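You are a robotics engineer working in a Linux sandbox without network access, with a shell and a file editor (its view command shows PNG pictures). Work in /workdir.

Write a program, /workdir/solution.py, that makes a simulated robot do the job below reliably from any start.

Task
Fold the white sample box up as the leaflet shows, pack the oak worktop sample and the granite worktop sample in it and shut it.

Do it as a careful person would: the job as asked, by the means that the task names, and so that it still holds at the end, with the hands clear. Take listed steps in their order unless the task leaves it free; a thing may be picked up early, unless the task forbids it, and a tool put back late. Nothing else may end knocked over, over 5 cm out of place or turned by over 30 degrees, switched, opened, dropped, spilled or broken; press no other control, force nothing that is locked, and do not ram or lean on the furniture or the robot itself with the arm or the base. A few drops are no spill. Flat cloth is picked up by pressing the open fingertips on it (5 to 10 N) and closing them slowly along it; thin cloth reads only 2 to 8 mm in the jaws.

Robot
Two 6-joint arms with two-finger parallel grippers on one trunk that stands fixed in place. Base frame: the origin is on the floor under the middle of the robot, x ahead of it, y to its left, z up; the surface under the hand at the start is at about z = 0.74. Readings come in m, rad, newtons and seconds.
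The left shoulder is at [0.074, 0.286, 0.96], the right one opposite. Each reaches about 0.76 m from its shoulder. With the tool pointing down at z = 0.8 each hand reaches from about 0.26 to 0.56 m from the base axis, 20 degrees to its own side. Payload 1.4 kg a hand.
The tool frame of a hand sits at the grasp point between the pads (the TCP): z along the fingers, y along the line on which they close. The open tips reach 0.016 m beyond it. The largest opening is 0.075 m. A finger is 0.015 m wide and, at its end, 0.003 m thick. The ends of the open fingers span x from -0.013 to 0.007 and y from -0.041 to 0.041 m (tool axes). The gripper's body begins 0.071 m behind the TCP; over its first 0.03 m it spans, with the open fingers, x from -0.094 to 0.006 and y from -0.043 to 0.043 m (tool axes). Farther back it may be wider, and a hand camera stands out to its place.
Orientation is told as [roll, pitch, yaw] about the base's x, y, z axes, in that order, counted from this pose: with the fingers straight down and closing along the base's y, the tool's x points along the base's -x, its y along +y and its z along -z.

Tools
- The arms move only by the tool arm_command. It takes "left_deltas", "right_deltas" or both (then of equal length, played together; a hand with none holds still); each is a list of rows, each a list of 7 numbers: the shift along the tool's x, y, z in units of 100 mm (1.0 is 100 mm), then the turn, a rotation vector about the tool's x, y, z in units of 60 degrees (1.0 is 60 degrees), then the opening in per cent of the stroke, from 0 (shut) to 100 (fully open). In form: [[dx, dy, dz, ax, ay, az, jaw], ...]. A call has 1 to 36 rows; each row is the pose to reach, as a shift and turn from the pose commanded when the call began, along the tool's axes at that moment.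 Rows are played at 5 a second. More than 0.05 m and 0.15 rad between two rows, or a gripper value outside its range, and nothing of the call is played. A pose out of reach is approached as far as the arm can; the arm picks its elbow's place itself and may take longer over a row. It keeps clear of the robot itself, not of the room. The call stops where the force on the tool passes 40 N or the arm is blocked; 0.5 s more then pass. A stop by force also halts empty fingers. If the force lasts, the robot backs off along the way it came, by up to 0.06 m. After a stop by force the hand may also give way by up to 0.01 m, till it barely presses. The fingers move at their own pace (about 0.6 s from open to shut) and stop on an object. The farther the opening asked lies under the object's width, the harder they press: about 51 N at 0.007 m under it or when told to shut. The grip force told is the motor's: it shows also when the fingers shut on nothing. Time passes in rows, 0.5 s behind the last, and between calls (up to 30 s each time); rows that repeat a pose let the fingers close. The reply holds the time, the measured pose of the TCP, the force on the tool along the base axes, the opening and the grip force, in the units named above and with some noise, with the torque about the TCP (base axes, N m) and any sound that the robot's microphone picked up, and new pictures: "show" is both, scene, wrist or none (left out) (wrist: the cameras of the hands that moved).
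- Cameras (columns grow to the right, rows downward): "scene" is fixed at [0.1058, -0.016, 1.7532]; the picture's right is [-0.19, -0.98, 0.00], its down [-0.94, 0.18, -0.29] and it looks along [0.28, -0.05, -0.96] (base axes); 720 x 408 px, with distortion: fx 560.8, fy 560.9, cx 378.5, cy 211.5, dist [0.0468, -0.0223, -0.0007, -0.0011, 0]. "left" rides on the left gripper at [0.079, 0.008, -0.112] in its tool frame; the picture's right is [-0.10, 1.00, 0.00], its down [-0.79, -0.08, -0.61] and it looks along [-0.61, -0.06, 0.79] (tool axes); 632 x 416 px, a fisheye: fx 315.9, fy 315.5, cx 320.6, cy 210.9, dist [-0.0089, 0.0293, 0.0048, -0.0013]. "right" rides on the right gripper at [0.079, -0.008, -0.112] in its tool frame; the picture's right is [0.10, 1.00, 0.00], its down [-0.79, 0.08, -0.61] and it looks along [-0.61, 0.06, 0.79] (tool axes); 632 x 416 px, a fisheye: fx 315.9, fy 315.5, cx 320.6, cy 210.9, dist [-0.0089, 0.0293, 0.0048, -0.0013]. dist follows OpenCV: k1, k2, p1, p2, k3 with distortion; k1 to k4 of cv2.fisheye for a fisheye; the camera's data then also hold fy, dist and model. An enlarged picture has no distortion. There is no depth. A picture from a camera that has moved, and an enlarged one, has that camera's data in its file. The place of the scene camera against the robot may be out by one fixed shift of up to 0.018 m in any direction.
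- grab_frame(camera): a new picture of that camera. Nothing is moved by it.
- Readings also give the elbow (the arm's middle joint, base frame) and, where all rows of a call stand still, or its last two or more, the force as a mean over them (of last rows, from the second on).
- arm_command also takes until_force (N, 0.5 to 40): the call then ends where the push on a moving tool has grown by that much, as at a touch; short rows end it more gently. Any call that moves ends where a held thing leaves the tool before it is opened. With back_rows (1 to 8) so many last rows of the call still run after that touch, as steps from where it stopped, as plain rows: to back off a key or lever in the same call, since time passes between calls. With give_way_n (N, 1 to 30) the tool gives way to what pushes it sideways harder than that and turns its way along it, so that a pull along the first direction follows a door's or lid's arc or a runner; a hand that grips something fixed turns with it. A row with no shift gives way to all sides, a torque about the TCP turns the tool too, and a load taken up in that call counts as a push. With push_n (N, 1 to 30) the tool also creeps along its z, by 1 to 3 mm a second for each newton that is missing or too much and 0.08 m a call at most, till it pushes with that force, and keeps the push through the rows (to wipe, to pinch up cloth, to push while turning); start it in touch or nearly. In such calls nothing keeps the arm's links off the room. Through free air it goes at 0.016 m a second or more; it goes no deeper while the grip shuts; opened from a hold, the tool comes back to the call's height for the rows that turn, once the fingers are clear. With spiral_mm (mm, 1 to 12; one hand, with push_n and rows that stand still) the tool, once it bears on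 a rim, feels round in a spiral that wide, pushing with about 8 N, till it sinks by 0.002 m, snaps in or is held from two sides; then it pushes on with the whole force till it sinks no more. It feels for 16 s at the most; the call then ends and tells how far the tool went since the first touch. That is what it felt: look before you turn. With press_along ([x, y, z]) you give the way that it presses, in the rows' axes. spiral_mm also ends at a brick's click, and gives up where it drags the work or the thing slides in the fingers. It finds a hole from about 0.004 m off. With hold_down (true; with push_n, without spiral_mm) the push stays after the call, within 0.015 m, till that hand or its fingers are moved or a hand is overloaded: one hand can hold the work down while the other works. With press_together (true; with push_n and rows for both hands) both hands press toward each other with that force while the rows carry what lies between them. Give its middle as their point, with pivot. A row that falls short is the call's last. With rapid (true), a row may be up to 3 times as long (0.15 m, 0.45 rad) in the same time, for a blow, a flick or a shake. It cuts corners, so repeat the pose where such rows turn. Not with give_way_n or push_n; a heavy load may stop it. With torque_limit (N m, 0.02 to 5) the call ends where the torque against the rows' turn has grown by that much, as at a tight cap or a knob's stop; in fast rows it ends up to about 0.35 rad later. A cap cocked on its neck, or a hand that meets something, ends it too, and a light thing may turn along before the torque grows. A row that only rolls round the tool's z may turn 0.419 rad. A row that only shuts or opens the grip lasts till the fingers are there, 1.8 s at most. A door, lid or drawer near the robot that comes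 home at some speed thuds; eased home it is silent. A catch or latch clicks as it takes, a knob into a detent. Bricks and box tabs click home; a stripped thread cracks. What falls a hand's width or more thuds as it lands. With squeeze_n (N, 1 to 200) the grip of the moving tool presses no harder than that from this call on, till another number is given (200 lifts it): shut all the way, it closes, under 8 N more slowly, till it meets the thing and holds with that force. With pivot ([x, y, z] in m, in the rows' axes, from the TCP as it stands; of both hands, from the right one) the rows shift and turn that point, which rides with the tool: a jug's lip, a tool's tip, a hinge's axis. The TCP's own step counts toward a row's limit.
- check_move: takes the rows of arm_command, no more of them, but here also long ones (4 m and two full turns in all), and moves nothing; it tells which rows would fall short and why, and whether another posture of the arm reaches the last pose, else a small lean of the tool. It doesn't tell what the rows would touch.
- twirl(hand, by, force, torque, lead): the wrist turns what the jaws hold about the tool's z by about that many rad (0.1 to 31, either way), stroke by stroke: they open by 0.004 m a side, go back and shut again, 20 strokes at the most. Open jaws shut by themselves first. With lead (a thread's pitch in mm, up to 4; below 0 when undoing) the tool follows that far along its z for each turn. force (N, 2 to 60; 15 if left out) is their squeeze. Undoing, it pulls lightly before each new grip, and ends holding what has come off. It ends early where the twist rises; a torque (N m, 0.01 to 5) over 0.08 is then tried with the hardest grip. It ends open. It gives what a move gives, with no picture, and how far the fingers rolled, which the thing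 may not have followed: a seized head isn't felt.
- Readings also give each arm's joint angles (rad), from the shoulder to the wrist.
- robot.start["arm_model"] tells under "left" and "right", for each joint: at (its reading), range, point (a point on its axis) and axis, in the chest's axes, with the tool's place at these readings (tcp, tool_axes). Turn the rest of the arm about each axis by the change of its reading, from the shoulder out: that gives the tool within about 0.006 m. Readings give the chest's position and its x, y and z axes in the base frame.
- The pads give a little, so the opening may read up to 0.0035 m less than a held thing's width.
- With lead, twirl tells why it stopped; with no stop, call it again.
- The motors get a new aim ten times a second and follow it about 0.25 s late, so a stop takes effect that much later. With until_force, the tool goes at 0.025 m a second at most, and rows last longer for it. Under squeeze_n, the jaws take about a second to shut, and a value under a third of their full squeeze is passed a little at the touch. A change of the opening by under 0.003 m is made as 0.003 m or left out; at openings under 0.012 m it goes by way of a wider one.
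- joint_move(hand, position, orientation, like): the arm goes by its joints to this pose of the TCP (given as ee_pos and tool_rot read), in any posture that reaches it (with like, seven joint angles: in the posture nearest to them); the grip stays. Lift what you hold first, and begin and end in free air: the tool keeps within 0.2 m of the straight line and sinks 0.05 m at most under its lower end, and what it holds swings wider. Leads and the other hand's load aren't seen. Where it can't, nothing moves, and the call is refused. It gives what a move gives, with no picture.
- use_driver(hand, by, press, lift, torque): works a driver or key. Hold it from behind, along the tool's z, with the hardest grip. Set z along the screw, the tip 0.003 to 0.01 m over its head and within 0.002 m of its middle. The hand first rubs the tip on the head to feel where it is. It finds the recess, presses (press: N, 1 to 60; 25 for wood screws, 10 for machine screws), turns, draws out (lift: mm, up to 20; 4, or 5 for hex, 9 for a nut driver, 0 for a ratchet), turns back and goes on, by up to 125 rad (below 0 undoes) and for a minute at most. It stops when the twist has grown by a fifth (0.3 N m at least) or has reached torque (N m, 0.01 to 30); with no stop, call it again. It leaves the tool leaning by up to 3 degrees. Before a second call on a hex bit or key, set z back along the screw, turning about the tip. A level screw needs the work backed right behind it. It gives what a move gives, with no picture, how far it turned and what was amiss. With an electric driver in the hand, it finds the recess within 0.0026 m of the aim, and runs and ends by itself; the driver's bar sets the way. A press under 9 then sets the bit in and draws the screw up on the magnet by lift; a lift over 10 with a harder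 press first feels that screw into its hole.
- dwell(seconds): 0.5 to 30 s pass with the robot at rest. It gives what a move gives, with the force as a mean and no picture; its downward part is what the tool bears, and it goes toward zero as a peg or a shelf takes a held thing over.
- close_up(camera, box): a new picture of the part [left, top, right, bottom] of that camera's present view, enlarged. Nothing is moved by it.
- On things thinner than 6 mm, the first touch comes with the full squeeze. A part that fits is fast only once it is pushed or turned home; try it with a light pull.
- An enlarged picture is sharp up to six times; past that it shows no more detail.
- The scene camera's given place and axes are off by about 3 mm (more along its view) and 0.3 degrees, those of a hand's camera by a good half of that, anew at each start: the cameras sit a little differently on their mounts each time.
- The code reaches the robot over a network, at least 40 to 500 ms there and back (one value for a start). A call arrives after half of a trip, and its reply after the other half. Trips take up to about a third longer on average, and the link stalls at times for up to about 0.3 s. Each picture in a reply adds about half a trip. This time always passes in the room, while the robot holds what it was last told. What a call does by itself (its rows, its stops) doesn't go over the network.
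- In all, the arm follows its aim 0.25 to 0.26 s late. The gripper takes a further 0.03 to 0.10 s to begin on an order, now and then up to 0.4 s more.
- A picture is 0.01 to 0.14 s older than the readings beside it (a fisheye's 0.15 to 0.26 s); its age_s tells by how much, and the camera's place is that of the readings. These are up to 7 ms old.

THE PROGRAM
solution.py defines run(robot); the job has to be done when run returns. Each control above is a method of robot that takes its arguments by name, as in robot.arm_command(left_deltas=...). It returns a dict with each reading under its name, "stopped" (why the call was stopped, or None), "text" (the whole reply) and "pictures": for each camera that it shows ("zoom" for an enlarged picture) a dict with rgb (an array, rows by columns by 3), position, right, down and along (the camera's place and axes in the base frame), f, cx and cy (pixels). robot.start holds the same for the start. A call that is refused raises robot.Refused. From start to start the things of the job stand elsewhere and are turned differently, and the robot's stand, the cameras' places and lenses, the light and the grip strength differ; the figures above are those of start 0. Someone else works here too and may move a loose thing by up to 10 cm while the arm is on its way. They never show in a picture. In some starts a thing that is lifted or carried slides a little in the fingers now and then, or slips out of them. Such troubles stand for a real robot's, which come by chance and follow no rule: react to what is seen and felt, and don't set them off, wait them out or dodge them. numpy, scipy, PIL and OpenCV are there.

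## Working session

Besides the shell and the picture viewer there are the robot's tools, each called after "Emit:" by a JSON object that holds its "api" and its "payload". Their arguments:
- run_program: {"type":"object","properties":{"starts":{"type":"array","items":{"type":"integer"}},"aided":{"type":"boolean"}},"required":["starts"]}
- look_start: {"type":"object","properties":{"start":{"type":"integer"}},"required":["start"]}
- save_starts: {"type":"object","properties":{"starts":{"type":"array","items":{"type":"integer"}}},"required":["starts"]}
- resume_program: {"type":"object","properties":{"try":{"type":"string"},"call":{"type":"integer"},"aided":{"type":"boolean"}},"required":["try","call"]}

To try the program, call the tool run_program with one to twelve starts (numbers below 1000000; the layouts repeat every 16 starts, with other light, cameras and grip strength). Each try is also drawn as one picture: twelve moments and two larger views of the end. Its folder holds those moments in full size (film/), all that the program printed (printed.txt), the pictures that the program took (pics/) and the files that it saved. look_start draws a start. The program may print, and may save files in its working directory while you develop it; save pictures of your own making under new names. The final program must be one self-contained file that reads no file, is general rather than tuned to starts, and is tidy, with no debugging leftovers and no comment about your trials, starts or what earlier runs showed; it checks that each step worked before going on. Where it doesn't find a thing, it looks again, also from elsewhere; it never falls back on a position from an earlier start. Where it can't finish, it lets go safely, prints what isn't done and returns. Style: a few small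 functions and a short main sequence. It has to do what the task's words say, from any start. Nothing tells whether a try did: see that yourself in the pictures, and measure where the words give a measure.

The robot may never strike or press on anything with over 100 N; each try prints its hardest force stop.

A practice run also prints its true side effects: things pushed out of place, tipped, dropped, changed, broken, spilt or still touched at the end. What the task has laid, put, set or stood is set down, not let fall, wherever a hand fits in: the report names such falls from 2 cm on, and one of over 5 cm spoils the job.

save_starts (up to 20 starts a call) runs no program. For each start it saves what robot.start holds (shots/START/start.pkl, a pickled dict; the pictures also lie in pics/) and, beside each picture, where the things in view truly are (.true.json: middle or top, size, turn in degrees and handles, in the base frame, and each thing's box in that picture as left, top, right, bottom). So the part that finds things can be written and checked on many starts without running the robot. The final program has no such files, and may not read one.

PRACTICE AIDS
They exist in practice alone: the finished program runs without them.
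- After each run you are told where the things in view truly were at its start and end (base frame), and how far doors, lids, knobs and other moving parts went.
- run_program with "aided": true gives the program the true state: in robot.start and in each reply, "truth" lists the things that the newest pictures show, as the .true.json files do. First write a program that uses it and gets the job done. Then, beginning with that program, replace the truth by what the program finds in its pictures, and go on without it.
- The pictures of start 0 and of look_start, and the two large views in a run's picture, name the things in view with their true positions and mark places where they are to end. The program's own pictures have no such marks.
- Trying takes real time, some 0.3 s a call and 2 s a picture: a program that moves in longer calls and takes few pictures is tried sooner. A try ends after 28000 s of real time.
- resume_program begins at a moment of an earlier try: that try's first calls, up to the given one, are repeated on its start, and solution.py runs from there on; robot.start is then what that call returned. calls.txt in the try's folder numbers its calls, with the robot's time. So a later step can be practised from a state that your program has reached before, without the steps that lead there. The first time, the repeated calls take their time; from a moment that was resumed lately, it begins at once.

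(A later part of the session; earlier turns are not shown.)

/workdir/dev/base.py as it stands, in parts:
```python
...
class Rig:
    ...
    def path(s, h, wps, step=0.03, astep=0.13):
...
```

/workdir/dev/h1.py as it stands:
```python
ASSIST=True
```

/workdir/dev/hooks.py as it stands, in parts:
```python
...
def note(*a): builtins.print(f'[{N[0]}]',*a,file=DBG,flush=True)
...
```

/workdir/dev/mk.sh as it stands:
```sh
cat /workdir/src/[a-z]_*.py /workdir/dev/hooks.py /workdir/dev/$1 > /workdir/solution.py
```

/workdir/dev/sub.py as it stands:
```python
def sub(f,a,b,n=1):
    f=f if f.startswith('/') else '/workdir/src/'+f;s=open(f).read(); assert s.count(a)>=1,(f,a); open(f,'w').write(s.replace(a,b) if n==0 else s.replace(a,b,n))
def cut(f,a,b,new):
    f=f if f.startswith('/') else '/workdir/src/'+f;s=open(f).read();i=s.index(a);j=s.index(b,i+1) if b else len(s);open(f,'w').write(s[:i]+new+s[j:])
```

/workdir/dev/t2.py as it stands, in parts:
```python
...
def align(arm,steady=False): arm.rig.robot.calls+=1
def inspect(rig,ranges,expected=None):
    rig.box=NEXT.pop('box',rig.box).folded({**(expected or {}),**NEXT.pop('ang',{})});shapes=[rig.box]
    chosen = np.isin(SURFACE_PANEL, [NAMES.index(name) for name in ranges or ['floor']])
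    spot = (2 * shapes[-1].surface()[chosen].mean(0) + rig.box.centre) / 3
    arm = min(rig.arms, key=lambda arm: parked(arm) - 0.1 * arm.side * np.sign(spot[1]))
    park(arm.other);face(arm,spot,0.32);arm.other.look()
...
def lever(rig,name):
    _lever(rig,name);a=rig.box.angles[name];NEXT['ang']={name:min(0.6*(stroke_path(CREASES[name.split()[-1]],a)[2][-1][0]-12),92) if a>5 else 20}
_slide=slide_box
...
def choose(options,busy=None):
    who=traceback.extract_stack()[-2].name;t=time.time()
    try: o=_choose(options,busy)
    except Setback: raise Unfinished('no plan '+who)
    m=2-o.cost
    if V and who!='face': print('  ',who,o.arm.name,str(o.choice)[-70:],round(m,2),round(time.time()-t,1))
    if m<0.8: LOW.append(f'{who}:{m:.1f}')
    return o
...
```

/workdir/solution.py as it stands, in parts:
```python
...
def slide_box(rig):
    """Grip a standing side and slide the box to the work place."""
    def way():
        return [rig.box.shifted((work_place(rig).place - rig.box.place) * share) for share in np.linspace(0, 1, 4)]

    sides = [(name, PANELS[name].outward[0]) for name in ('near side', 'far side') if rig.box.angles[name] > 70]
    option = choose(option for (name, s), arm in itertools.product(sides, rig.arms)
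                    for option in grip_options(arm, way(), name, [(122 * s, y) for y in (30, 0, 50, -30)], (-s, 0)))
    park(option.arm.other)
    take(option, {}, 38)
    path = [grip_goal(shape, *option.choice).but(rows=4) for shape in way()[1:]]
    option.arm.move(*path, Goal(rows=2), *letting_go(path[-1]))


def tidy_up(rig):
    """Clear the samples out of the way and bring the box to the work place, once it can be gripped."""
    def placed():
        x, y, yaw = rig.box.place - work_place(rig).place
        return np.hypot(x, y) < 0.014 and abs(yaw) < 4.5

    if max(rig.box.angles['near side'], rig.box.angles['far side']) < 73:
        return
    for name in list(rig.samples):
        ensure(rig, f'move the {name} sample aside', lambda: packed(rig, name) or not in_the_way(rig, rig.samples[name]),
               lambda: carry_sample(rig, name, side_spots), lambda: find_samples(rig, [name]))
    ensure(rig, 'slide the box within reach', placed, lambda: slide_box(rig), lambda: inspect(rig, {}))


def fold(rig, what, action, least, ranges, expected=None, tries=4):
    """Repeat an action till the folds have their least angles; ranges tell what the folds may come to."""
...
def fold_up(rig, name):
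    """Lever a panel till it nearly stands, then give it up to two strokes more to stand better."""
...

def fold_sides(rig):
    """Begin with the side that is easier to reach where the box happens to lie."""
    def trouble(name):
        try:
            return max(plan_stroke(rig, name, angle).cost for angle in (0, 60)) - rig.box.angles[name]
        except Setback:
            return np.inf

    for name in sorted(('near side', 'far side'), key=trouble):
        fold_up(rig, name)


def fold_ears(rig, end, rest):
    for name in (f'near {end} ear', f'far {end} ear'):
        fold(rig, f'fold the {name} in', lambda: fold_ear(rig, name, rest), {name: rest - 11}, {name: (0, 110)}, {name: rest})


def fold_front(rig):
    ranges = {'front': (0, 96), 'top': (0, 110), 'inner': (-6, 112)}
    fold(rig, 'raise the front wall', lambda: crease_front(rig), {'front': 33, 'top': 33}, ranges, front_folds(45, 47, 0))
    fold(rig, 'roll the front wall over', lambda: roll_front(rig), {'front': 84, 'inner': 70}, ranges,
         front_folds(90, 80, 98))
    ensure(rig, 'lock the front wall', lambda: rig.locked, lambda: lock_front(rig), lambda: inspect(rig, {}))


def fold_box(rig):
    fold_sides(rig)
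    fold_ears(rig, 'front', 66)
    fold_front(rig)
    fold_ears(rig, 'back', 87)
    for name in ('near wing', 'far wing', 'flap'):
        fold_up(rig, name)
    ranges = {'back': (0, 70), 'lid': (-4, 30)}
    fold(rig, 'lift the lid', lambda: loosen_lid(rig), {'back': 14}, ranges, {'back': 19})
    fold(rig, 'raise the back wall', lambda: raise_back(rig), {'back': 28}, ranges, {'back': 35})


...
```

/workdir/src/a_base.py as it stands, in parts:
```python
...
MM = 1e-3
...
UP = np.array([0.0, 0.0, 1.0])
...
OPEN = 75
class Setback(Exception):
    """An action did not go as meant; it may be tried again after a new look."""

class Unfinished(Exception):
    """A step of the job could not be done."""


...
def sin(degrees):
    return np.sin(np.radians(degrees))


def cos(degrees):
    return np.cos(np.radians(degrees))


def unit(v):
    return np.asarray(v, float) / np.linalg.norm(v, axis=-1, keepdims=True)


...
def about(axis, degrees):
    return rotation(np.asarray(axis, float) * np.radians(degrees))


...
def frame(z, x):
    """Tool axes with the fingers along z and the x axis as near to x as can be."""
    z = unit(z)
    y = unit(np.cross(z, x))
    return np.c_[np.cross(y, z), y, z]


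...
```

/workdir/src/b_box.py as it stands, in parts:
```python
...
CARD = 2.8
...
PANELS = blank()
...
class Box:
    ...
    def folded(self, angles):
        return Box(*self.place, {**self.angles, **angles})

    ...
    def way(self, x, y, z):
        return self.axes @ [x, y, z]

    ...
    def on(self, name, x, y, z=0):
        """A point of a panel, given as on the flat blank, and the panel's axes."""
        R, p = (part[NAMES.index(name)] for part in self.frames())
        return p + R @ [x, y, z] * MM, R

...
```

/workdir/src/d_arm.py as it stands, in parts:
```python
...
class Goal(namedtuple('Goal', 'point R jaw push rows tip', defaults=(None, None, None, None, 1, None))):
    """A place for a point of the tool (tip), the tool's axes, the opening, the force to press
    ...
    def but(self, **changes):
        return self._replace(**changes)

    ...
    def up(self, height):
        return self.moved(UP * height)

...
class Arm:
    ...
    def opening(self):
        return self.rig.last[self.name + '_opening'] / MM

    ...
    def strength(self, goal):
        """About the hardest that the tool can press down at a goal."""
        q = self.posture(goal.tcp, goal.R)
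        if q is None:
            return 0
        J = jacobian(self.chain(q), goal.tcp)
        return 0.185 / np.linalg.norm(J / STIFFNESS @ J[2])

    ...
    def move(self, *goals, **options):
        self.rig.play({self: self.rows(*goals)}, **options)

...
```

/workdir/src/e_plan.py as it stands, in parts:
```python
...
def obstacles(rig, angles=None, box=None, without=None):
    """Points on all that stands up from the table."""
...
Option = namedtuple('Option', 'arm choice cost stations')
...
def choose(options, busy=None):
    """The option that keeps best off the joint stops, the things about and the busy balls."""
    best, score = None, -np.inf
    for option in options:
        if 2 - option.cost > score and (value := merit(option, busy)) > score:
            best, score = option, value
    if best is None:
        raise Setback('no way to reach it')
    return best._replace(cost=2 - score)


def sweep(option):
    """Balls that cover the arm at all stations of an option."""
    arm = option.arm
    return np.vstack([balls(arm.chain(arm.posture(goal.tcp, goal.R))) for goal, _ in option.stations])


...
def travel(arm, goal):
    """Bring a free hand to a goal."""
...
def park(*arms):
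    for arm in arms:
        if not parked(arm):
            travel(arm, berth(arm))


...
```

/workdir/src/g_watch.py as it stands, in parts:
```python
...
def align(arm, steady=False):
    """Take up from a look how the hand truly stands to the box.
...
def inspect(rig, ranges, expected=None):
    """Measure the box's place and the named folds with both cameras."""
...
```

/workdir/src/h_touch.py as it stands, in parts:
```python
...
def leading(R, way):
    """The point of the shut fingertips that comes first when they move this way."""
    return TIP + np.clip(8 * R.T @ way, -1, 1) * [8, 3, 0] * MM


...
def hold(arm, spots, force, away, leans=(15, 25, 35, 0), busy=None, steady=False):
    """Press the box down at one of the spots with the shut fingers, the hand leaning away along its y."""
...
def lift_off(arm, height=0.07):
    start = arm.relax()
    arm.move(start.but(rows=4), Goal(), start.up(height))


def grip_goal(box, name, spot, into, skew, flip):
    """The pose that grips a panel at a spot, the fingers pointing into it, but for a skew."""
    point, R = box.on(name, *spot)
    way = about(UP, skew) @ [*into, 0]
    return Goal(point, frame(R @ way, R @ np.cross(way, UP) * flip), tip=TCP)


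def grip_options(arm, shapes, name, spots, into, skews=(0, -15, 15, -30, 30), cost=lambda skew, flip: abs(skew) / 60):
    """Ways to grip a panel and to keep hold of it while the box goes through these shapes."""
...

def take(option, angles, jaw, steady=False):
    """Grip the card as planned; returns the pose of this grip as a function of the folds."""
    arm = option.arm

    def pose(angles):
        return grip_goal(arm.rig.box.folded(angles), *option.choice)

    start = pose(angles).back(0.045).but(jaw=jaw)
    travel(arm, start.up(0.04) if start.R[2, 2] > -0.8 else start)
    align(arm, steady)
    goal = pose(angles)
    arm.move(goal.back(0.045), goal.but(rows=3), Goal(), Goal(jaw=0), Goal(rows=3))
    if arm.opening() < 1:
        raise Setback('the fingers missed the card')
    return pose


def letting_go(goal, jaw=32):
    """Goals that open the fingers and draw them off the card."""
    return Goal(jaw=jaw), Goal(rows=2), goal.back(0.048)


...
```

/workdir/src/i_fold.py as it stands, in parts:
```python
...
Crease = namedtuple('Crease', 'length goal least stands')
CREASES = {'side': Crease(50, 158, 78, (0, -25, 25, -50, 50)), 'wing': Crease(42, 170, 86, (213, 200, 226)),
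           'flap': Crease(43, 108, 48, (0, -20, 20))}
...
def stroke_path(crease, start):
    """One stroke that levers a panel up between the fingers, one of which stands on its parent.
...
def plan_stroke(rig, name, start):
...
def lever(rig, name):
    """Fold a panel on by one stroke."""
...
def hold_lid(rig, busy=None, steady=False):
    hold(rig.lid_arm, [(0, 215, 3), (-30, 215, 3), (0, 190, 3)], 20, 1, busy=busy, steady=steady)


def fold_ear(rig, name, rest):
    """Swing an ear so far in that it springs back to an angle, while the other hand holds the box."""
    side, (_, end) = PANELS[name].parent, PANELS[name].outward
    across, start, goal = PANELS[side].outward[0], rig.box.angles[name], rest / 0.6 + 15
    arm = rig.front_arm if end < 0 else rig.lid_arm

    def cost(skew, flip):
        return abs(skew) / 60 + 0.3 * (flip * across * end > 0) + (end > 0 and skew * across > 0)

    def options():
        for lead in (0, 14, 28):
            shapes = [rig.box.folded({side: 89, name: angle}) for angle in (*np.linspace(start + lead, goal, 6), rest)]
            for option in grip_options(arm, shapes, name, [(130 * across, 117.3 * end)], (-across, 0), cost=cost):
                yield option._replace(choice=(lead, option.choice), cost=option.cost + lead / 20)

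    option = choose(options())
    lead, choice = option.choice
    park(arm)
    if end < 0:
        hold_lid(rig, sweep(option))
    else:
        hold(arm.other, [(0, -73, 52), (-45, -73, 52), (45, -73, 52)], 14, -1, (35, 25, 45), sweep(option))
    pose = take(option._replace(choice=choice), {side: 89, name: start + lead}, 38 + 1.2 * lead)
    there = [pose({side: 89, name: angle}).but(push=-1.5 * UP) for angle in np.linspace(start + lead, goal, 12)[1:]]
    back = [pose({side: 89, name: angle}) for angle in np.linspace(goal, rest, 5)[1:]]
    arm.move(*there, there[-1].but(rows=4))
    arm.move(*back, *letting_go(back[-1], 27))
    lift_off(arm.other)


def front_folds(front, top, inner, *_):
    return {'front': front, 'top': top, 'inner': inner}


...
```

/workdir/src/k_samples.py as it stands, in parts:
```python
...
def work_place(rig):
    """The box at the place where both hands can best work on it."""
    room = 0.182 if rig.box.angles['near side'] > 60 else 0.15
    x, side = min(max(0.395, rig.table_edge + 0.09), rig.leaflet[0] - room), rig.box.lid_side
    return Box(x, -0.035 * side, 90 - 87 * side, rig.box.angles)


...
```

```bash
cd /workdir; cat > dev/h2.py <<'E'
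FROM=('092_start8',158);WATCH=('press_side',);ASSIST=True
def press_goal(box, name, stand, lean, skew, spin, angle, force=0, gap=0):
    outward = box.way(*PANELS[name].outward, 0)
    point, axes = box.folded({name: angle}).on(name, 128 * PANELS[name].outward[0], stand, -CARD / 2 - gap)
    hinge = np.cross(outward, UP)
    R = about(hinge, -lean) @ about(outward, skew) @ frame(-UP, hinge) @ about(UP, spin)
    return Goal(point, R, 0, force * unit(axes[:, 2] - UP * (angle > 120)), 2, leading(R, -outward))
def press_side(rig, name):
    start = rig.box.angles[name]
    clouds = [obstacles(rig, {name: a}) for a in (start, 150)]
    def options():
        for choice in itertools.product((-20, 0, -40), (0, 15, -15), (0, 15, -15), (0, 180)):
            first, last = press_goal(rig.box, name, *choice, start, 0, 12), press_goal(rig.box, name, *choice, 150, 22)
            arm = rig.front_arm
            yield Option(arm, choice, max(0, 28 - arm.strength(last)) / 10 + abs(choice[1]) / 100 + abs(choice[2]) / 100, [(first.up(0.04), clouds[0]), (first, clouds[0]), (last, clouds[1])])
    option = choose(options());arm = option.arm
    pose = lambda *a: press_goal(rig.box, name, *option.choice, *a)
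    park(arm);hold_lid(rig, sweep(option));travel(arm, pose(start, 0, 12).up(0.04));align(arm, True)
    note('strength',arm.strength(pose(150,22)))
    arm.move(pose(start, 0, 12), *(pose(a, np.interp(a, (80, 140), (0.5, 6))) for a in np.linspace(start, 140, 7)),pose(140,6))
    for F in (10,14,18,22,26):
        arm.move(pose(152,F),pose(152,F).but(rows=4),pressing=True)
    arm.move(pose(140,6).but(rows=4),*(pose(a) for a in (125,110,95,85)),pose(85,0,10),pose(85,0,10).up(0.05))
    lift_off(arm.other)
def main(rig):
    for n in ('near side','far side'):
        press_side(rig,n);inspect(rig,{n:(0,110)})
E
sh dev/mk.sh h2.py
```

```text
(no output)
```

Emit:
{"api": "resume_program", "payload": {"try": "092_start8", "call": 158, "aided": true}}

```text
start 8: the program ran to its end; ended at 556 s after 55 calls; force stops 0; side effects: none; picture: runs/096_start8/film.png
truly, at the start (base frame, m): white sample box middle [0.435, -0.031, 0.741], turned 4.0 degrees; oak worktop sample middle [0.518, 0.355, 0.75], turned 154.0 degrees; white sample box inside top [0.435, -0.03, 0.743], turned 4.0 degrees; granite worktop sample middle [0.533, -0.407, 0.75], turned 36.0 degrees; white sample box left lid wing middle [0.321, 0.162, 0.741], turned to 0.0 degrees (shut 90.0, open 0.0); white sample box left front ear middle [0.331, -0.141, 0.741], turned to -0.0 degrees (shut 90.0, open 0.0); white sample box lid middle [0.421, 0.165, 0.741], turned to 0.0 degrees (shut 90.0, open 0.0); white sample box lid flap middle [0.415, 0.257, 0.741], turned to 0.0 degrees (shut 90.0, open 0.0); white sample box inner wall middle [0.446, -0.188, 0.741], turned to 0.0 degrees (shut 90.0, open 0.0); white sample box wall top middle [0.444, -0.16, 0.741], turned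 to -0.0 degrees (shut 90.0, open 0.0); white sample box left back ear middle [0.317, 0.061, 0.741], turned to 0.0 degrees (shut 90.0, open 0.0); white sample box back wall middle [0.428, 0.07, 0.741], turned to -0.0 degrees (shut 90.0, open 0.0); white sample box front wall middle [0.442, -0.132, 0.741], turned to -0.0 degrees (shut 90.0, open 0.0); white sample box left side middle [0.324, -0.039, 0.741], turned to 0.0 degrees (shut 90.0, open 0.0); white sample box right lid wing middle [0.521, 0.176, 0.741], turned to 0.0 degrees (shut 90.0, open 0.0); white sample box right back ear middle [0.539, 0.077, 0.741], turned to 0.0 degrees (shut 90.0, open 0.0)
truly, at the end (base frame, m): white sample box middle [0.394, -0.037, 0.742], turned 3.0 degrees; oak worktop sample middle [0.518, 0.355, 0.75], turned 154.0 degrees; white sample box inside top [0.394, -0.035, 0.743], turned 3.0 degrees; granite worktop sample middle [0.533, -0.407, 0.75], turned 36.0 degrees; white sample box left side middle [0.308, -0.041, 0.766], turned to 91.0 degrees (shut 90.0, open 0.0); white sample box right side middle [0.481, -0.032, 0.766], turned to 89.1 degrees (shut 90.0, open 0.0); white sample box left front ear middle [0.301, -0.141, 0.766], turned to -25.7 degrees (shut 90.0, open 0.0); white sample box front wall middle [0.399, -0.138, 0.742], turned to 0.0 degrees (shut 90.0, open 0.0); white sample box right front ear middle [0.495, -0.133, 0.766], turned to -17.7 degrees (shut 90.0, open 0.0); white sample box left back ear middle [0.291, 0.056, 0.766], turned to -25.9 degrees (shut 90.0, open 0.0); white sample box wall top middle [0.401, -0.166, 0.742], turned to -0.0 degrees (shut 90.0, open 0.0); white sample box back wall middle [0.389, 0.064, 0.742], turned to -0.0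 degrees (shut 90.0, open 0.0); white sample box right back ear middle [0.484, 0.068, 0.766], turned to -17.9 degrees (shut 90.0, open 0.0); white sample box inner wall middle [0.402, -0.193, 0.742], turned to -0.0 degrees (shut 90.0, open 0.0); white sample box lid flap middle [0.379, 0.252, 0.742], turned to 0.1 degrees (shut 90.0, open 0.0); white sample box lid middle [0.384, 0.16, 0.741], turned to 0.0 degrees (shut 90.0, open 0.0)
truly, parts that move: white sample box left lid wing turns from 90 (shut) to 0 (open) degrees: 0 at the start, 0 to 0.1 on the way, 0.1 at the end; white sample box left front ear turns from 90 (shut) to 0 (open) degrees: -0 at the start, -48.9 to -0 on the way, -25.7 at the end; white sample box lid turns from 90 (shut) to 0 (open) degrees: 0 at the start, 0 to 0 on the way, 0 at the end; white sample box lid flap turns from 90 (shut) to 0 (open) degrees: 0 at the start, 0 to 0.1 on the way, 0.1 at the end; white sample box inner wall turns from 90 (shut) to 0 (open) degrees: 0 at the start, 0 to 0 on the way, -0 at the end; white sample box wall top turns from 90 (shut) to 0 (open) degrees: -0 at the start, -0 to -0 on the way, -0 at the end; white sample box left back ear turns from 90 (shut) to 0 (open) degrees: 0 at the start, -49.3 to 0 on the way, -25.9 at the end; white sample box back wall turns from 90 (shut) to 0 (open) degrees: -0 at the start, -0 to -0 on the way, -0 at the end
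```

```bash
cd /workdir; cat runs/096_start8/dbg.txt | grep -v "align\|hold\|lift_off" | sed 's/err \[[^]]*\] [-0-9.]*//' | cut -c1-170 | head -60
```

```text
[158]  plan press_side right (0, 0, 0, 180) 1.93
[163]    peek   
[165] strength 74.41579972949158
[166]    press_side r [-55.7   0.2  28.4] aim [-55.4  -0.   29.2] F [-4.8 -1.5  4.8] o 0.0
[167]    peek   ns=137.2 nfe=-3.3 nbe=-3.5
[168]    press_side r [-53.5   0.4  25.4] aim [-50.3  -0.   22.2] F [-6.3 -1.7 11.2] o 0.0
[169]    peek   ns=142.0 nfe=-11.1 nbe=-11.4
[170]    press_side r [-52.    0.2  22.8] aim [-50.3  -0.   22.2] F [-4.4  0.5 15.7] o 0.0
[171]    peek   ns=145.7 nfe=-19.8 nbe=-20.1
[172]    press_side r [-50.8   0.1  20.8] aim [-50.3  -0.   22.2] F [-6.3 -0.9 16.8] o 0.0
[173]    peek   ns=148.9 nfe=-28.0 nbe=-28.2
[174]    press_side r [-50.1   0.2  20. ] aim [-50.3  -0.   22.2] F [-4.3  0.9 17.3] o 0.0
[175]    peek   ns=150.4 nfe=-34.6 nbe=-35.0
[176]    press_side r [-48.6   0.2  17.3] aim [-50.3  -0.   22.2] F [-6.6 -1.4 18.5] o 0.0
[177]    peek   ns=154.7 nfe=-48.9 nbe=-49.3
[178]    press_side r [-101.2    0.7   92. ] aim [-101.4    0.    91.8] F [ 0.6 -0.4 -2.4] o 0.0
[179]    peek   ns=91.1 nfe=-25.7 nbe=-26.0
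[181]    peek   
[185] see ns=88/91 nfe=1/-26* nbe=-3/-26* moved [ 2.2 -0.1  0.3]  0.78 0.79
[185]  plan press_side right (-40, 0, 15, 180) 1.8
[190]    peek   
[193] strength 39.20977660589342
[194]    press_side r [ 58.  -42.9  26.9] aim [ 55.4 -40.   29.2] F [ 4.2 -0.1  4. ] o 0.0
[195]    peek   fs=136.2 ffe=-2.1 fbe=-2.1
[196]    press_side r [ 55.8 -43.5  24.3] aim [ 50.3 -40.   22.2] F [ 4.  -0.9  8.5] o 0.0
[197]    peek   fs=139.8 ffe=-7.1 fbe=-7.3
[198]    press_side r [ 53.9 -43.7  21.6] aim [ 50.3 -40.   22.2] F [ 1.4 -1.7 14.1] o 0.0
[199]    peek   fs=143.4 ffe=-14.2 fbe=-14.4
[200]    press_side r [ 50.2 -44.9  18.6] aim [ 50.3 -40.   22.2] F [ 4.8 -0.3 14.5] o 0.0
[201]    peek   fs=146.0 ffe=-20.8 fbe=-21.0
[202]    press_side r [ 48.4 -45.1  16.3] aim [ 50.3 -40.   22.2] F [ 5.3  0.3 18.7] o 0.0
[203]    peek   fs=148.9 ffe=-28.2 fbe=-28.4
[204]    press_side r [ 46.6 -45.4  14.5] aim [ 50.3 -40.   22.2] F [ 9.   1.6 21.3] o 0.0
[205]    peek   fs=151.4 ffe=-37.4 fbe=-37.9
[206]    press_side r [102.1 -38.1  91.6] aim [101.4 -40.   91.8] F [-0.2  1.1 -1.7] o 0.0
[207]    peek   fs=89.1 ffe=-17.7 fbe=-17.9
[209]    peek   
[213] see nfe=1/-26* nbe=-5/-26* fs=91/89 ffe=-2/-18* fbe=-2/-18* moved [ 2.4 -0.   0.4]  0.90 0.78
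[213] real 76
```

```bash
cd /workdir; cat > /tmp/e.py <<'E'
import sys;sys.path.insert(0,'/workdir/dev')
from sub import *
sub('i_fold.py',"Crease(50, 158, 78,","Crease(50, 130, 60,")
cut('i_fold.py',"def fold_ear(","def front_folds",'''def side_goal(box, name, stand, lean, skew, spin, angle, force=0, gap=0):
    """The pose in which the shut fingertips push a side over from outside, or wait a gap short of it."""
    sign = PANELS[name].outward[0]
    edge, axes = box.folded({name: angle}).on(name, 136.5 * sign, stand, -CARD / 2 - gap)
    outward, upright = box.way(sign, 0, 0), max(angle, 90)
    R = about(np.cross(UP, outward), lean) @ about(outward, skew) @ frame(-UP, box.way(0, spin, 0))
    return Goal(edge - 9 * MM * (outward * cos(upright) + UP * sin(upright)), R, 0,
                force * unit(axes[:, 2] - UP * (angle > 120)), 2, leading(R, -outward))


def press_side(rig, name):
    """Push a side over and press it down hard, as its ears resist, so that it springs back to upright."""
    arm, start = rig.front_arm, rig.box.angles[name]
    force, clouds = 23 if start < 80 else 27, [obstacles(rig, {name: angle}) for angle in (start, 150)]

    def options():
        for choice in itertools.product((0, -20, -40), (0, 15, -15), (0, 15, -15, 30, -30), (1, -1)):
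            first, last = side_goal(rig.box, name, *choice, start, 0, 12), side_goal(rig.box, name, *choice, 152, force)
            cost = max(0, 32 - arm.strength(last)) / 10 + np.abs(choice[:3]) @ (0.004, 0.01, 0.01)
            yield Option(arm, choice, cost, [(first.up(0.05), clouds[0]), (first, clouds[0]), (last, clouds[1])])

    def pose(*state):
        return side_goal(rig.box, name, *option.choice, *state)

    option = choose(options())
    park(arm)
    hold_lid(rig, sweep(option))
    travel(arm, pose(start, 0, 12).up(0.05))
    align(arm, steady=True)
    over = [pose(angle, np.interp(angle, (start, 140), (0.5, 6))) for angle in np.linspace(start, 140, 8)]
    arm.move(pose(start, 0, 12), Goal(), *over, over[-1])
    arm.move(pose(152, force).but(rows=6), pose(152, force).but(rows=8), pressing=True)
    arm.move(over[-1].but(rows=4), *(pose(angle) for angle in (125, 110, 95, 85)), pose(85, 0, 10).up(0.05))
    lift_off(arm.other)


def fold_ear(rig, name, goal=160):
    """Swing an ear well in, so that it springs back to square, while the other hand holds the box."""
    side, (_, end) = PANELS[name].parent, PANELS[name].outward
    across, start, rest = PANELS[side].outward[0], rig.box.angles[name], 0.6 * (goal - 15)
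    arm = rig.front_arm if end < 0 else rig.lid_arm

    def cost(skew, flip):
        return abs(skew) / 60 + 0.3 * (flip * across * end > 0) + (end > 0 and skew * across > 0)

    def options():
        for lead in (0, 15, 30, 45):
            shapes = [rig.box.folded({side: 89, name: angle}) for angle in (*np.linspace(start + lead, goal, 6), rest)]
            for option in grip_options(arm, shapes, name, [(130 * across, 117.3 * end)], (-across, 0), cost=cost):
                yield option._replace(choice=(lead, option.choice), cost=option.cost + lead / 40)

    option = choose(options())
    lead, choice = option.choice
    park(arm)
    if end < 0:
        hold_lid(rig, sweep(option))
    else:
        hold(arm.other, [(0, -73, 52), (-45, -73, 52), (45, -73, 52)], 14, -1, (35, 25, 45), sweep(option))
    pose = take(option._replace(choice=choice), {side: 89, name: start + lead}, min(OPEN, 40 + 0.8 * lead))
    there = [pose({side: 89, name: angle}).but(push=-1.5 * UP) for angle in np.linspace(start + lead, goal, 12)[1:]]
    back = [pose({side: 89, name: angle}) for angle in np.linspace(goal, rest, 5)[1:]]
    arm.move(*there, there[-1].but(rows=4))
    arm.move(*back, *letting_go(back[-1], 27))
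    lift_off(arm.other)


''')
cut('h_touch.py',"def take(","def letting_go",'''def take(option, angles, jaw, steady=False):
    """Grip the card as planned, bringing it to these angles; returns the grip's pose as a function of the folds."""
    arm = option.arm

    def pose(angles):
        return grip_goal(arm.rig.box.folded(angles), *option.choice)

    def astride():
        return pose(angles).but(point=(pose(angles).point + pose({}).point) / 2, jaw=jaw)

    start = astride().back(0.045)
    travel(arm, start.up(0.04) if start.R[2, 2] > -0.8 else start)
    align(arm, steady)
    arm.move(astride().back(0.045), astride().but(rows=3), Goal(), pose(angles).but(jaw=0, rows=3), Goal(rows=3))
    if arm.opening() < 1:
        raise Setback('the fingers missed the card')
    return pose


''')
cut('z_main.py',"def fold_ears","def fold_front",'''def fold_ears(rig, end):
    for name in (f'near {end} ear', f'far {end} ear'):
        fold(rig, f'fold the {name} in', lambda: fold_ear(rig, name), {name: 78}, {name: (-30, 110)}, {name: 87})


''')
sub('z_main.py',"fold_ears(rig, 'front', 66)","fold_ears(rig, 'front')")
sub('z_main.py',"fold_ears(rig, 'back', 87)","fold_ears(rig, 'back')")
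sub('z_main.py',"rig.box.angles['far side']) < 73:","rig.box.angles['far side']) < 54:")
sub('z_main.py',"if rig.box.angles[name] > 70]","if rig.box.angles[name] > 50]")
sub('k_samples.py',"room = 0.182 if rig.box.angles['near side'] > 60","room = 0.182 if rig.box.angles['near side'] > 50")
sub('z_main.py',"""key=trouble):
        fold_up(rig, name)
""","""key=trouble):
        fold_up(rig, name)
    for where in ('near', 'far'):
        name, ears = f'{where} side', (f'{where} front ear', f'{where} back ear')
        fold(rig, f'stand the {name} upright', lambda: press_side(rig, name), {name: 84},
             {name: (50, 100), **dict.fromkeys(ears, (-36, 4))}, {name: 88, **dict.fromkeys(ears, -16)})
""")
E
python3 /tmp/e.py; cd dev; sed -i "s/NEXT\['ang'\]={name:min(0.6/NEXT['ang']={name:min(0.6/" t2.py; (python3 t2.py 'range(0,8)' > /tmp/a.txt &  python3 t2.py 'range(8,16)' > /tmp/b.txt; wait); cat /tmp/a.txt /tmp/b.txt | cut -c1-260
```

```text
0 no plan slide_box ['prepared_action', 'tidy_up', 'ensure', '<lambda>', 'slide_box', 'slide_box', 'choose'] ['oak>[0.41, 0.38]'] 36 401 2
1 no plan fold_ear ['fold_ears', 'fold', 'ensure', 'prepared_action', '<lambda>', 'fold_ear', 'choose'] ['granite>[0.45, -0.45]', 'fold_ear:0.4', 'fold_ear:0.7'] 184 2005 5
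2 ok ['oak>[0.42, 0.48]', 'granite>[0.45, -0.44]', 'fold_ear:0.7', 'oak>[0.37, -0.03]', 'granite>[0.44, -0.03]'] 349 3935 11
3 no plan slide_box ['prepared_action', 'tidy_up', 'ensure', '<lambda>', 'slide_box', 'slide_box', 'choose'] ['oak>[0.41, 0.38]'] 37 412 2
4 no plan slide_box ['prepared_action', 'tidy_up', 'ensure', '<lambda>', 'slide_box', 'slide_box', 'choose'] ['granite>[0.41, -0.46]'] 35 396 2
5 no plan slide_box ['prepared_action', 'tidy_up', 'ensure', '<lambda>', 'slide_box', 'slide_box', 'choose'] ['oak>[0.41, 0.38]'] 36 392 2
6 no plan slide_box ['prepared_action', 'tidy_up', 'ensure', '<lambda>', 'slide_box', 'slide_box', 'choose'] ['oak>[0.41, 0.38]'] 36 375 2
7 no plan slide_box ['prepared_action', 'tidy_up', 'ensure', '<lambda>', 'slide_box', 'slide_box', 'choose'] ['oak>[0.41, 0.38]', 'granite>[0.41, -0.46]'] 46 536 3
8 ok ['plan_stroke:0.5', 'slide_box:-0.3', 'fold_ear:0.7', 'oak>[0.36, -0.03]', 'granite>[0.43, -0.04]'] 330 3851 10
9 no plan slide_box ['prepared_action', 'tidy_up', 'ensure', '<lambda>', 'slide_box', 'slide_box', 'choose'] ['oak>[0.41, 0.38]'] 37 454 2
10 no plan plan_stroke ['<module>', 'fold_box', 'fold_sides', 'trouble', '<genexpr>', 'plan_stroke', 'choose'] ['plan_stroke:0.6'] 4 34 0
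11 no plan slide_box ['prepared_action', 'tidy_up', 'ensure', '<lambda>', 'slide_box', 'slide_box', 'choose'] ['oak>[0.41, 0.38]'] 37 432 2
12 no plan slide_box ['prepared_action', 'tidy_up', 'ensure', '<lambda>', 'slide_box', 'slide_box', 'choose'] ['oak>[0.41, 0.44]'] 36 447 2
13 no plan plan_stroke ['<module>', 'fold_box', 'fold_sides', 'trouble', '<genexpr>', 'plan_stroke', 'choose'] [] 4 48 0
14 ok ['granite>[0.41, -0.46]', 'slide_box:-0.3', 'fold_ear:0.7', 'oak>[0.36, -0.03]', 'granite>[0.43, -0.03]'] 338 3945 10
15 no plan plan_carry ['<lambda>', 'carry', 'carry_sample', 'carry_sample', 'hover_over', 'plan_carry', 'choose'] ['granite>[0.41, -0.45]', 'slide_box:-0.3', 'fold_ear:0.7'] 294 3345 9
```

```bash
cd /workdir; cat > /tmp/e.py <<'E'
import sys;sys.path.insert(0,'/workdir/dev')
from sub import *
sub('a_base.py','class Unfinished(','''class NoWay(Setback):
    """No pose of the arms was found for an action; nothing has been touched."""


class Unfinished(''')
sub('e_plan.py',"raise Setback('no way to reach it')","raise NoWay('no way to reach it')")
sub('i_fold.py',"Crease(50, 130, 60,","Crease(50, 155, 44,")
sub('z_main.py',"rig.box.angles['far side']) < 54:","rig.box.angles['far side']) < 74:")
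sub('z_main.py',"if rig.box.angles[name] > 50]","if rig.box.angles[name] > 70]")
sub('k_samples.py',"room = 0.182 if rig.box.angles['near side'] > 50","room = 0.182 if rig.box.angles['near side'] > 70")
cut('z_main.py',"def fold_sides","def fold_ears",'''def fold_sides(rig):
    """Begin with the side that is easier to reach where the box happens to lie."""
    def trouble(where):
        try:
            return plan_stroke(rig, f'{where} side', 0).cost - rig.box.angles[f'{where} side']
        except NoWay:
            return np.inf

    def stand_up(name):
        try:
            press_side(rig, name)
        except NoWay:
            lever(rig, name)

    for where in sorted(('near', 'far'), key=trouble):
        side, ears = f'{where} side', (f'{where} front ear', f'{where} back ear')
        fold_up(rig, side)
        fold(rig, f'stand the {side} upright', lambda: stand_up(side), {side: 84},
             {side: (30, 100), **dict.fromkeys(ears, (-36, 4))}, {side: 88, **dict.fromkeys(ears, -16)}, tries=7)


''')
sub('/workdir/dev/t2.py',"    except Setback: raise Unfinished('no plan '+who)\n","    except Setback: LOW.append('NO '+who);raise\n")
sub('/workdir/dev/t2.py',"def inspect(rig,ranges,expected=None):\n    rig.box=NEXT.pop('box',rig.box).folded({**(expected or {}),**NEXT.pop('ang',{})})","def inspect(rig,ranges,expected=None):\n    rig.box=NEXT.pop('box',rig.box).folded(NEXT.pop('ang',expected or {}))")
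sub('/workdir/dev/t2.py',"min(0.6*(stroke_path(CREASES[name.split()[-1]],a)[2][-1][0]-12),92)","min(0.6*(stroke_path(CREASES[name.split()[-1]],a)[2][-1][0]-12),78 if 'side' in name else 92)")
E
python3 /tmp/e.py; cd dev; cat > dry.sh <<'E'
cd /workdir/dev; (python3 t2.py 'range(0,8)' > /tmp/a.txt &  python3 t2.py 'range(8,16)' > /tmp/b.txt; wait); cat /tmp/a.txt /tmp/b.txt | sed "s/'//g; s/oak>\[0.3[3-7], -*0.0[0-9]\], granite>\[0.4[0-9], -*0.0[0-9]\]//" | cut -c1-260
E
sh dry.sh
```

```text
0 ok [oak>[0.41, 0.38], fold_ear:0.7, oak>[0.33, -0.03], granite>[0.4, -0.03]] 350 4004 10
fold the far back ear in: no way to reach it; looking again
1 no way to reach it [ensure, ensure, prepared_action, <lambda>, fold_ear, choose, choose] [granite>[0.45, -0.45], fold_ear:0.4, fold_ear:0.7, NO fold_ear] 182 1929 5
2 ok [oak>[0.42, 0.48], granite>[0.45, -0.44], fold_ear:0.7, ] 348 3873 11
3 ok [oak>[0.41, 0.38], fold_ear:0.7, ] 343 3954 11
4 ok [granite>[0.41, -0.46], fold_ear:0.7, oak>[0.33, -0.03], granite>[0.4, -0.03]] 345 3912 10
5 ok [oak>[0.41, 0.38], fold_ear:0.7, ] 342 3944 10
6 ok [oak>[0.41, 0.38], fold_ear:0.7, ] 342 3940 10
7 ok [oak>[0.41, 0.38], granite>[0.41, -0.46], fold_ear:0.7, ] 346 4003 11
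8 ok [plan_stroke:0.5, fold_ear:0.7, ] 331 3885 9
9 ok [oak>[0.41, 0.38], fold_ear:0.7, ] 340 3921 11
10 ok [NO plan_stroke, oak>[0.41, 0.38], fold_ear:0.7, ] 341 3903 11
11 ok [oak>[0.41, 0.38], fold_ear:0.7, ] 340 3872 10
12 ok [oak>[0.41, 0.44], fold_ear:0.7, oak>[0.41, 0.03], granite>[0.34, 0.03]] 341 3894 10
13 ok [NO plan_stroke, granite>[0.45, -0.44], fold_ear:0.7, oak>[0.32, -0.03], granite>[0.39, -0.03]] 346 3991 10
14 ok [granite>[0.41, -0.46], fold_ear:0.7, ] 335 3825 9
pack the oak sample: no way to reach it; looking again
15 no way to reach it [carry, carry_sample, carry_sample, hover_over, plan_carry, choose, choose] [granite>[0.41, -0.45], fold_ear:0.7, NO plan_carry] 292 3265 8
```

```bash
cd /workdir; sh dev/mk.sh h1.py; cat > dev/d.sh <<'E'
# usage: d.sh run [n]
for r in /workdir/runs/$1*; do echo "== $(basename $r)"; grep -v "^ \|^$\|^<run" $r/dbg.txt | sed 's/ moved \[[^]]*\]//; s/; the commanded pose.*//; s/(the readings are.*//; s/stopped in row/row/; s/err \[\([^]]*\)\]/e\1/' | tr -s ' ' | cut -c1-${3:-140} | tail -${2:-25}; done
E
```

```text
(no output)
```

Emit:
{"api": "run_program", "payload": {"starts": [8,3,12], "aided": true}}

```text
start 8: the program ran to its end; ended at 815 s after 290 calls; force stops 0; side effects: none; picture: runs/097_start8/film.png
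truly, at the start (base frame, m): white sample box middle [0.435, -0.031, 0.741], turned 4.0 degrees; oak worktop sample middle [0.518, 0.355, 0.75], turned 154.0 degrees; white sample box inside top [0.435, -0.03, 0.743], turned 4.0 degrees; granite worktop sample middle [0.533, -0.407, 0.75], turned 36.0 degrees; white sample box left lid wing middle [0.321, 0.162, 0.741], turned to 0.0 degrees (shut 90.0, open 0.0); white sample box left front ear middle [0.331, -0.141, 0.741], turned to -0.0 degrees (shut 90.0, open 0.0); white sample box lid middle [0.421, 0.165, 0.741], turned to 0.0 degrees (shut 90.0, open 0.0); white sample box lid flap middle [0.415, 0.257, 0.741], turned to 0.0 degrees (shut 90.0, open 0.0); white sample box inner wall middle [0.446, -0.188, 0.741], turned to 0.0 degrees (shut 90.0, open 0.0); white sample box wall top middle [0.444, -0.16, 0.741], turned to -0.0 degrees (shut 90.0, open 0.0); white sample box left back ear middle [0.317, 0.061, 0.741], turned to 0.0 degrees (shut 90.0, open 0.0); white sample box back wall middle [0.428, 0.07, 0.741], turned to -0.0 degrees (shut 90.0, open 0.0); white sample box front wall middle [0.442, -0.132, 0.741], turned to -0.0 degrees (shut 90.0, open 0.0); white sample box left side middle [0.324, -0.039, 0.741], turned to 0.0 degrees (shut 90.0, open 0.0); white sample box right lid wing middle [0.521, 0.176, 0.741], turned to 0.0 degrees (shut 90.0, open 0.0); white sample box right back ear middle [0.539, 0.077, 0.741], turned to 0.0 degrees (shut 90.0, open 0.0)
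truly, at the end (base frame, m): white sample box middle [0.383, -0.024, 0.741], turned 1.0 degrees; oak worktop sample middle [0.518, 0.355, 0.75], turned 154.0 degrees; white sample box inside top [0.383, -0.022, 0.743], turned 1.0 degrees; granite worktop sample middle [0.533, -0.407, 0.75], turned 36.0 degrees; white sample box inner wall middle [0.384, -0.111, 0.798], turned to 70.6 degrees (shut 90.0, open 0.0); white sample box left front ear middle [0.325, -0.099, 0.767], turned to 87.6 degrees (shut 90.0, open 0.0); white sample box wall top middle [0.384, -0.131, 0.784], turned to 28.6 degrees (shut 90.0, open 0.0); white sample box left side middle [0.295, -0.025, 0.766], turned to 87.6 degrees (shut 90.0, open 0.0); white sample box front wall middle [0.384, -0.116, 0.761], turned to 52.2 degrees (shut 90.0, open 0.0); white sample box right front ear middle [0.442, -0.099, 0.768], turned to 85.4 degrees (shut 90.0, open 0.0); white sample box left back ear middle [0.287, 0.075, 0.766], turned to -14.3 degrees (shut 90.0, open 0.0); white sample box right side middle [0.471, -0.023, 0.766], turned to 86.7 degrees (shut 90.0, open 0.0); white sample box back wall middle [0.382, 0.077, 0.742], turned to 0.1 degrees (shut 90.0, open 0.0); white sample box lid flap middle [0.379, 0.265, 0.742], turned to 0.2 degrees (shut 90.0, open 0.0); white sample box right back ear middle [0.475, 0.077, 0.766], turned to -11.7 degrees (shut 90.0, open 0.0); white sample box left lid wing middle [0.28, 0.175, 0.742], turned to 0.2 degrees (shut 90.0, open 0.0)
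truly, parts that move: white sample box left lid wing turns from 90 (shut) to 0 (open) degrees: 0 at the start, 0 to 0.2 on the way, 0.2 at the end; white sample box left front ear turns from 90 (shut) to 0 (open) degrees: -0 at the start, -32.5 to 160.2 on the way, 87.6 at the end; white sample box lid turns from 90 (shut) to 0 (open) degrees: 0 at the start, -0.2 to 4.1 on the way, -0.2 at the end; white sample box lid flap turns from 90 (shut) to 0 (open) degrees: 0 at the start, 0 to 0.2 on the way, 0.2 at the end; white sample box inner wall turns from 90 (shut) to 0 (open) degrees: 0 at the start, 0 to 124.1 on the way, 70.6 at the end; white sample box wall top turns from 90 (shut) to 0 (open) degrees: -0 at the start, -0 to 98.4 on the way, 28.6 at the end; white sample box left back ear turns from 90 (shut) to 0 (open) degrees: 0 at the start, -32.8 to 0.1 on the way, -14.3 at the end; white sample box back wall turns from 90 (shut) to 0 (open) degrees: -0 at the start, -3 to 4 on the way, 0.1 at the end
[290] END could not roll the front wall over

start 3: the program ran to its end; ended at 1325 s after 473 calls; force stops 0; side effects: none; picture: runs/097_start3/film.png
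truly, at the start (base frame, m): white sample box middle [0.449, -0.16, 0.741], turned -8.0 degrees; oak worktop sample middle [0.5, 0.295, 0.75], turned 128.0 degrees; white sample box inside top [0.45, -0.159, 0.743], turned -8.0 degrees; granite worktop sample middle [0.479, -0.438, 0.75], turned 162.0 degrees; white sample box inner wall middle [0.426, -0.315, 0.741], turned to 0.0 degrees (shut 90.0, open 0.0); white sample box left front ear middle [0.325, -0.245, 0.741], turned to -0.0 degrees (shut 90.0, open 0.0); short pine block middle [0.55, 0.68, 0.91], turned -5.0 degrees; white sample box wall top middle [0.431, -0.288, 0.741], turned to -0.0 degrees (shut 90.0, open 0.0); white sample box front wall middle [0.435, -0.26, 0.741], turned to -0.0 degrees (shut 90.0, open 0.0); white sample box lid flap middle [0.492, 0.125, 0.741], turned to 0.0 degrees (shut 90.0, open 0.0); white sample box left lid wing middle [0.379, 0.053, 0.741], turned to 0.0 degrees (shut 90.0, open 0.0); white sample box left side middle [0.339, -0.144, 0.741], turned to 0.0 degrees (shut 90.0, open 0.0)
truly, at the end (base frame, m): white sample box middle [0.397, -0.031, 0.741], turned 4.0 degrees; oak worktop sample middle [0.422, 0.378, 0.75], turned 90.0 degrees; white sample box inside top [0.397, -0.029, 0.743], turned 4.0 degrees; granite worktop sample middle [0.479, -0.438, 0.75], turned 162.0 degrees; white sample box left back ear middle [0.332, 0.04, 0.767], turned to 87.1 degrees (shut 90.0, open 0.0); white sample box left lid wing middle [0.302, 0.164, 0.76], turned to 91.9 degrees (shut 90.0, open 0.0); white sample box back wall middle [0.39, 0.07, 0.742], turned to 0.0 degrees (shut 90.0, open 0.0); white sample box left side middle [0.31, -0.037, 0.766],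 turned to 88.8 degrees (shut 90.0, open 0.0); white sample box lid middle [0.383, 0.166, 0.742], turned to -0.0 degrees (shut 90.0, open 0.0); white sample box right back ear middle [0.451, 0.05, 0.767], turned to 83.9 degrees (shut 90.0, open 0.0); white sample box lid flap middle [0.377, 0.249, 0.758], turned to 55.6 degrees (shut 90.0, open 0.0); white sample box right lid wing middle [0.465, 0.175, 0.76], turned to 87.7 degrees (shut 90.0, open 0.0); white sample box wall top middle [0.402, -0.104, 0.791], turned to 81.3 degrees (shut 90.0, open 0.0); white sample box right side middle [0.484, -0.024, 0.766], turned to 88.8 degrees (shut 90.0, open 0.0); white sample box inner wall middle [0.402, -0.1, 0.767], turned to 97.8 degrees (shut 90.0, open 0.0); white sample box front wall middle [0.402, -0.107, 0.766], turned to 89.5 degrees (shut 90.0, open 0.0)
truly, parts that move: white sample box inner wall turns from 90 (shut) to 0 (open) degrees: 0 at the start, 0 to 106.5 on the way, 97.8 at the end; white sample box left front ear turns from 90 (shut) to 0 (open) degrees: -0 at the start, -39.1 to 160.4 on the way, 89.6 at the end; white sample box wall top turns from 90 (shut) to 0 (open) degrees: -0 at the start, -0 to 98.2 on the way, 81.3 at the end; white sample box front wall turns from 90 (shut) to 0 (open) degrees: -0 at the start, -0 to 90.6 on the way, 89.5 at the end; white sample box lid flap turns from 90 (shut) to 0 (open) degrees: 0 at the start, 0 to 55.8 on the way, 55.6 at the end; white sample box left lid wing turns from 90 (shut) to 0 (open) degrees: 0 at the start, 0 to 92.3 on the way, 91.9 at the end; white sample box left side turns from 90 (shut) to 0 (open) degrees: 0 at the start, 0 to 152.3 on the way, 88.8 at the end; white sample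 box right front ear turns from 90 (shut) to 0 (open) degrees: -0 at the start, -28 to 155 on the way, 89.6 at the end
[415] lift the lid: the box is not as it was; looking again
[431] lift the lid: the box is not as it was; looking again
[447] lift the lid: the box is not as it was; looking again
[463] lift the lid: the box is not as it was; looking again
[473] END could not lift the lid

start 12: the program ran to its end; ended at 980 s after 349 calls; force stops 1, the hardest at 40 N; side effects: none; picture: runs/097_start12/film.png
truly, at the start (base frame, m): white sample box middle [0.372, -0.007, 0.741], turned 157.0 degrees; oak worktop sample middle [0.372, 0.215, 0.75], turned -11.0 degrees; white sample box inside top [0.371, -0.009, 0.743], turned 157.0 degrees; granite worktop sample middle [0.293, -0.443, 0.75], turned 84.0 degrees; white sample box lid middle [0.296, -0.19, 0.741], turned to 0.0 degrees (shut 90.0, open 0.0); white sample box right front ear middle [0.309, 0.13, 0.741], turned to -0.0 degrees (shut 90.0, open 0.0); white sample box left lid wing middle [0.388, -0.231, 0.741], turned to 0.0 degrees (shut 90.0, open 0.0); white sample box right side middle [0.269, 0.035, 0.741], turned to 0.0 degrees (shut 90.0, open 0.0); white sample box lid flap middle [0.261, -0.274, 0.741], turned to 0.0 degrees (shut 90.0, open 0.0); white sample box front wall middle [0.411, 0.086, 0.741], turned to -0.0 degrees (shut 90.0, open 0.0); white sample box wall top middle [0.422, 0.112, 0.741], turned to -0.0 degrees (shut 90.0, open 0.0); white sample box back wall middle [0.333, -0.101, 0.741], turned to -0.0 degrees (shut 90.0, open 0.0); white sample box inner wall middle [0.432, 0.137, 0.741], turned to 0.0 degrees (shut 90.0, open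 0.0); white sample box left back ear middle [0.436, -0.143, 0.741], turned to 0.0 degrees (shut 90.0, open 0.0); white sample box right lid wing middle [0.202, -0.154, 0.741], turned to 0.0 degrees (shut 90.0, open 0.0); white sample box right back ear middle [0.231, -0.058, 0.741], turned to 0.0 degrees (shut 90.0, open 0.0)
truly, at the end (base frame, m): white sample box middle [0.364, 0.025, 0.741], turned 178.0 degrees; oak worktop sample middle [0.443, 0.436, 0.75], turned 91.0 degrees; white sample box inside top [0.364, 0.023, 0.743], turned 178.0 degrees; granite worktop sample middle [0.293, -0.443, 0.75], turned 84.0 degrees; white sample box inner wall middle [0.368, 0.112, 0.799], turned to 70.2 degrees (shut 90.0, open 0.0); white sample box wall top middle [0.369, 0.132, 0.784], turned to 26.4 degrees (shut 90.0, open 0.0); white sample box right front ear middle [0.309, 0.102, 0.767], turned to 87.5 degrees (shut 90.0, open 0.0); white sample box right side middle [0.277, 0.029, 0.766], turned to 88.1 degrees (shut 90.0, open 0.0); white sample box front wall middle [0.368, 0.117, 0.761], turned to 52.1 degrees (shut 90.0, open 0.0); white sample box left front ear middle [0.426, 0.098, 0.768], turned to 84.9 degrees (shut 90.0, open 0.0); white sample box left side middle [0.452, 0.021, 0.766], turned to 86.8 degrees (shut 90.0, open 0.0); white sample box right back ear middle [0.266, -0.071, 0.766], turned to -14.5 degrees (shut 90.0, open 0.0); white sample box back wall middle [0.36, -0.076, 0.742], turned to 0.0 degrees (shut 90.0, open 0.0); white sample box lid flap middle [0.352, -0.264, 0.742], turned to 0.1 degrees (shut 90.0, open 0.0); white sample box left back ear middle [0.454, -0.079, 0.766], turned to -11.9 degrees (shut 90.0, open 0.0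); white sample box right lid wing middle [0.255, -0.171, 0.742], turned to 0.2 degrees (shut 90.0, open 0.0)
truly, parts that move: white sample box lid turns from 90 (shut) to 0 (open) degrees: 0 at the start, -0.1 to 4.1 on the way, -0 at the end; white sample box right front ear turns from 90 (shut) to 0 (open) degrees: -0 at the start, -32 to 160.2 on the way, 87.5 at the end; white sample box left lid wing turns from 90 (shut) to 0 (open) degrees: 0 at the start, 0 to 0.2 on the way, 0.2 at the end; white sample box right side turns from 90 (shut) to 0 (open) degrees: 0 at the start, 0 to 150.3 on the way, 88.1 at the end; white sample box lid flap turns from 90 (shut) to 0 (open) degrees: 0 at the start, 0 to 0.1 on the way, 0.1 at the end; white sample box front wall turns from 90 (shut) to 0 (open) degrees: -0 at the start, -0 to 90.8 on the way, 52.1 at the end; white sample box wall top turns from 90 (shut) to 0 (open) degrees: -0 at the start, -3.3 to 98.3 on the way, 26.4 at the end; white sample box back wall turns from 90 (shut) to 0 (open) degrees: -0 at the start, -1.3 to 4 on the way, 0 at the end
[63] fold the near side up: stopped in row 15 (right hand): the force on the tool passed its limit at 40 N (the rea
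[349] END could not roll the front wall over
```

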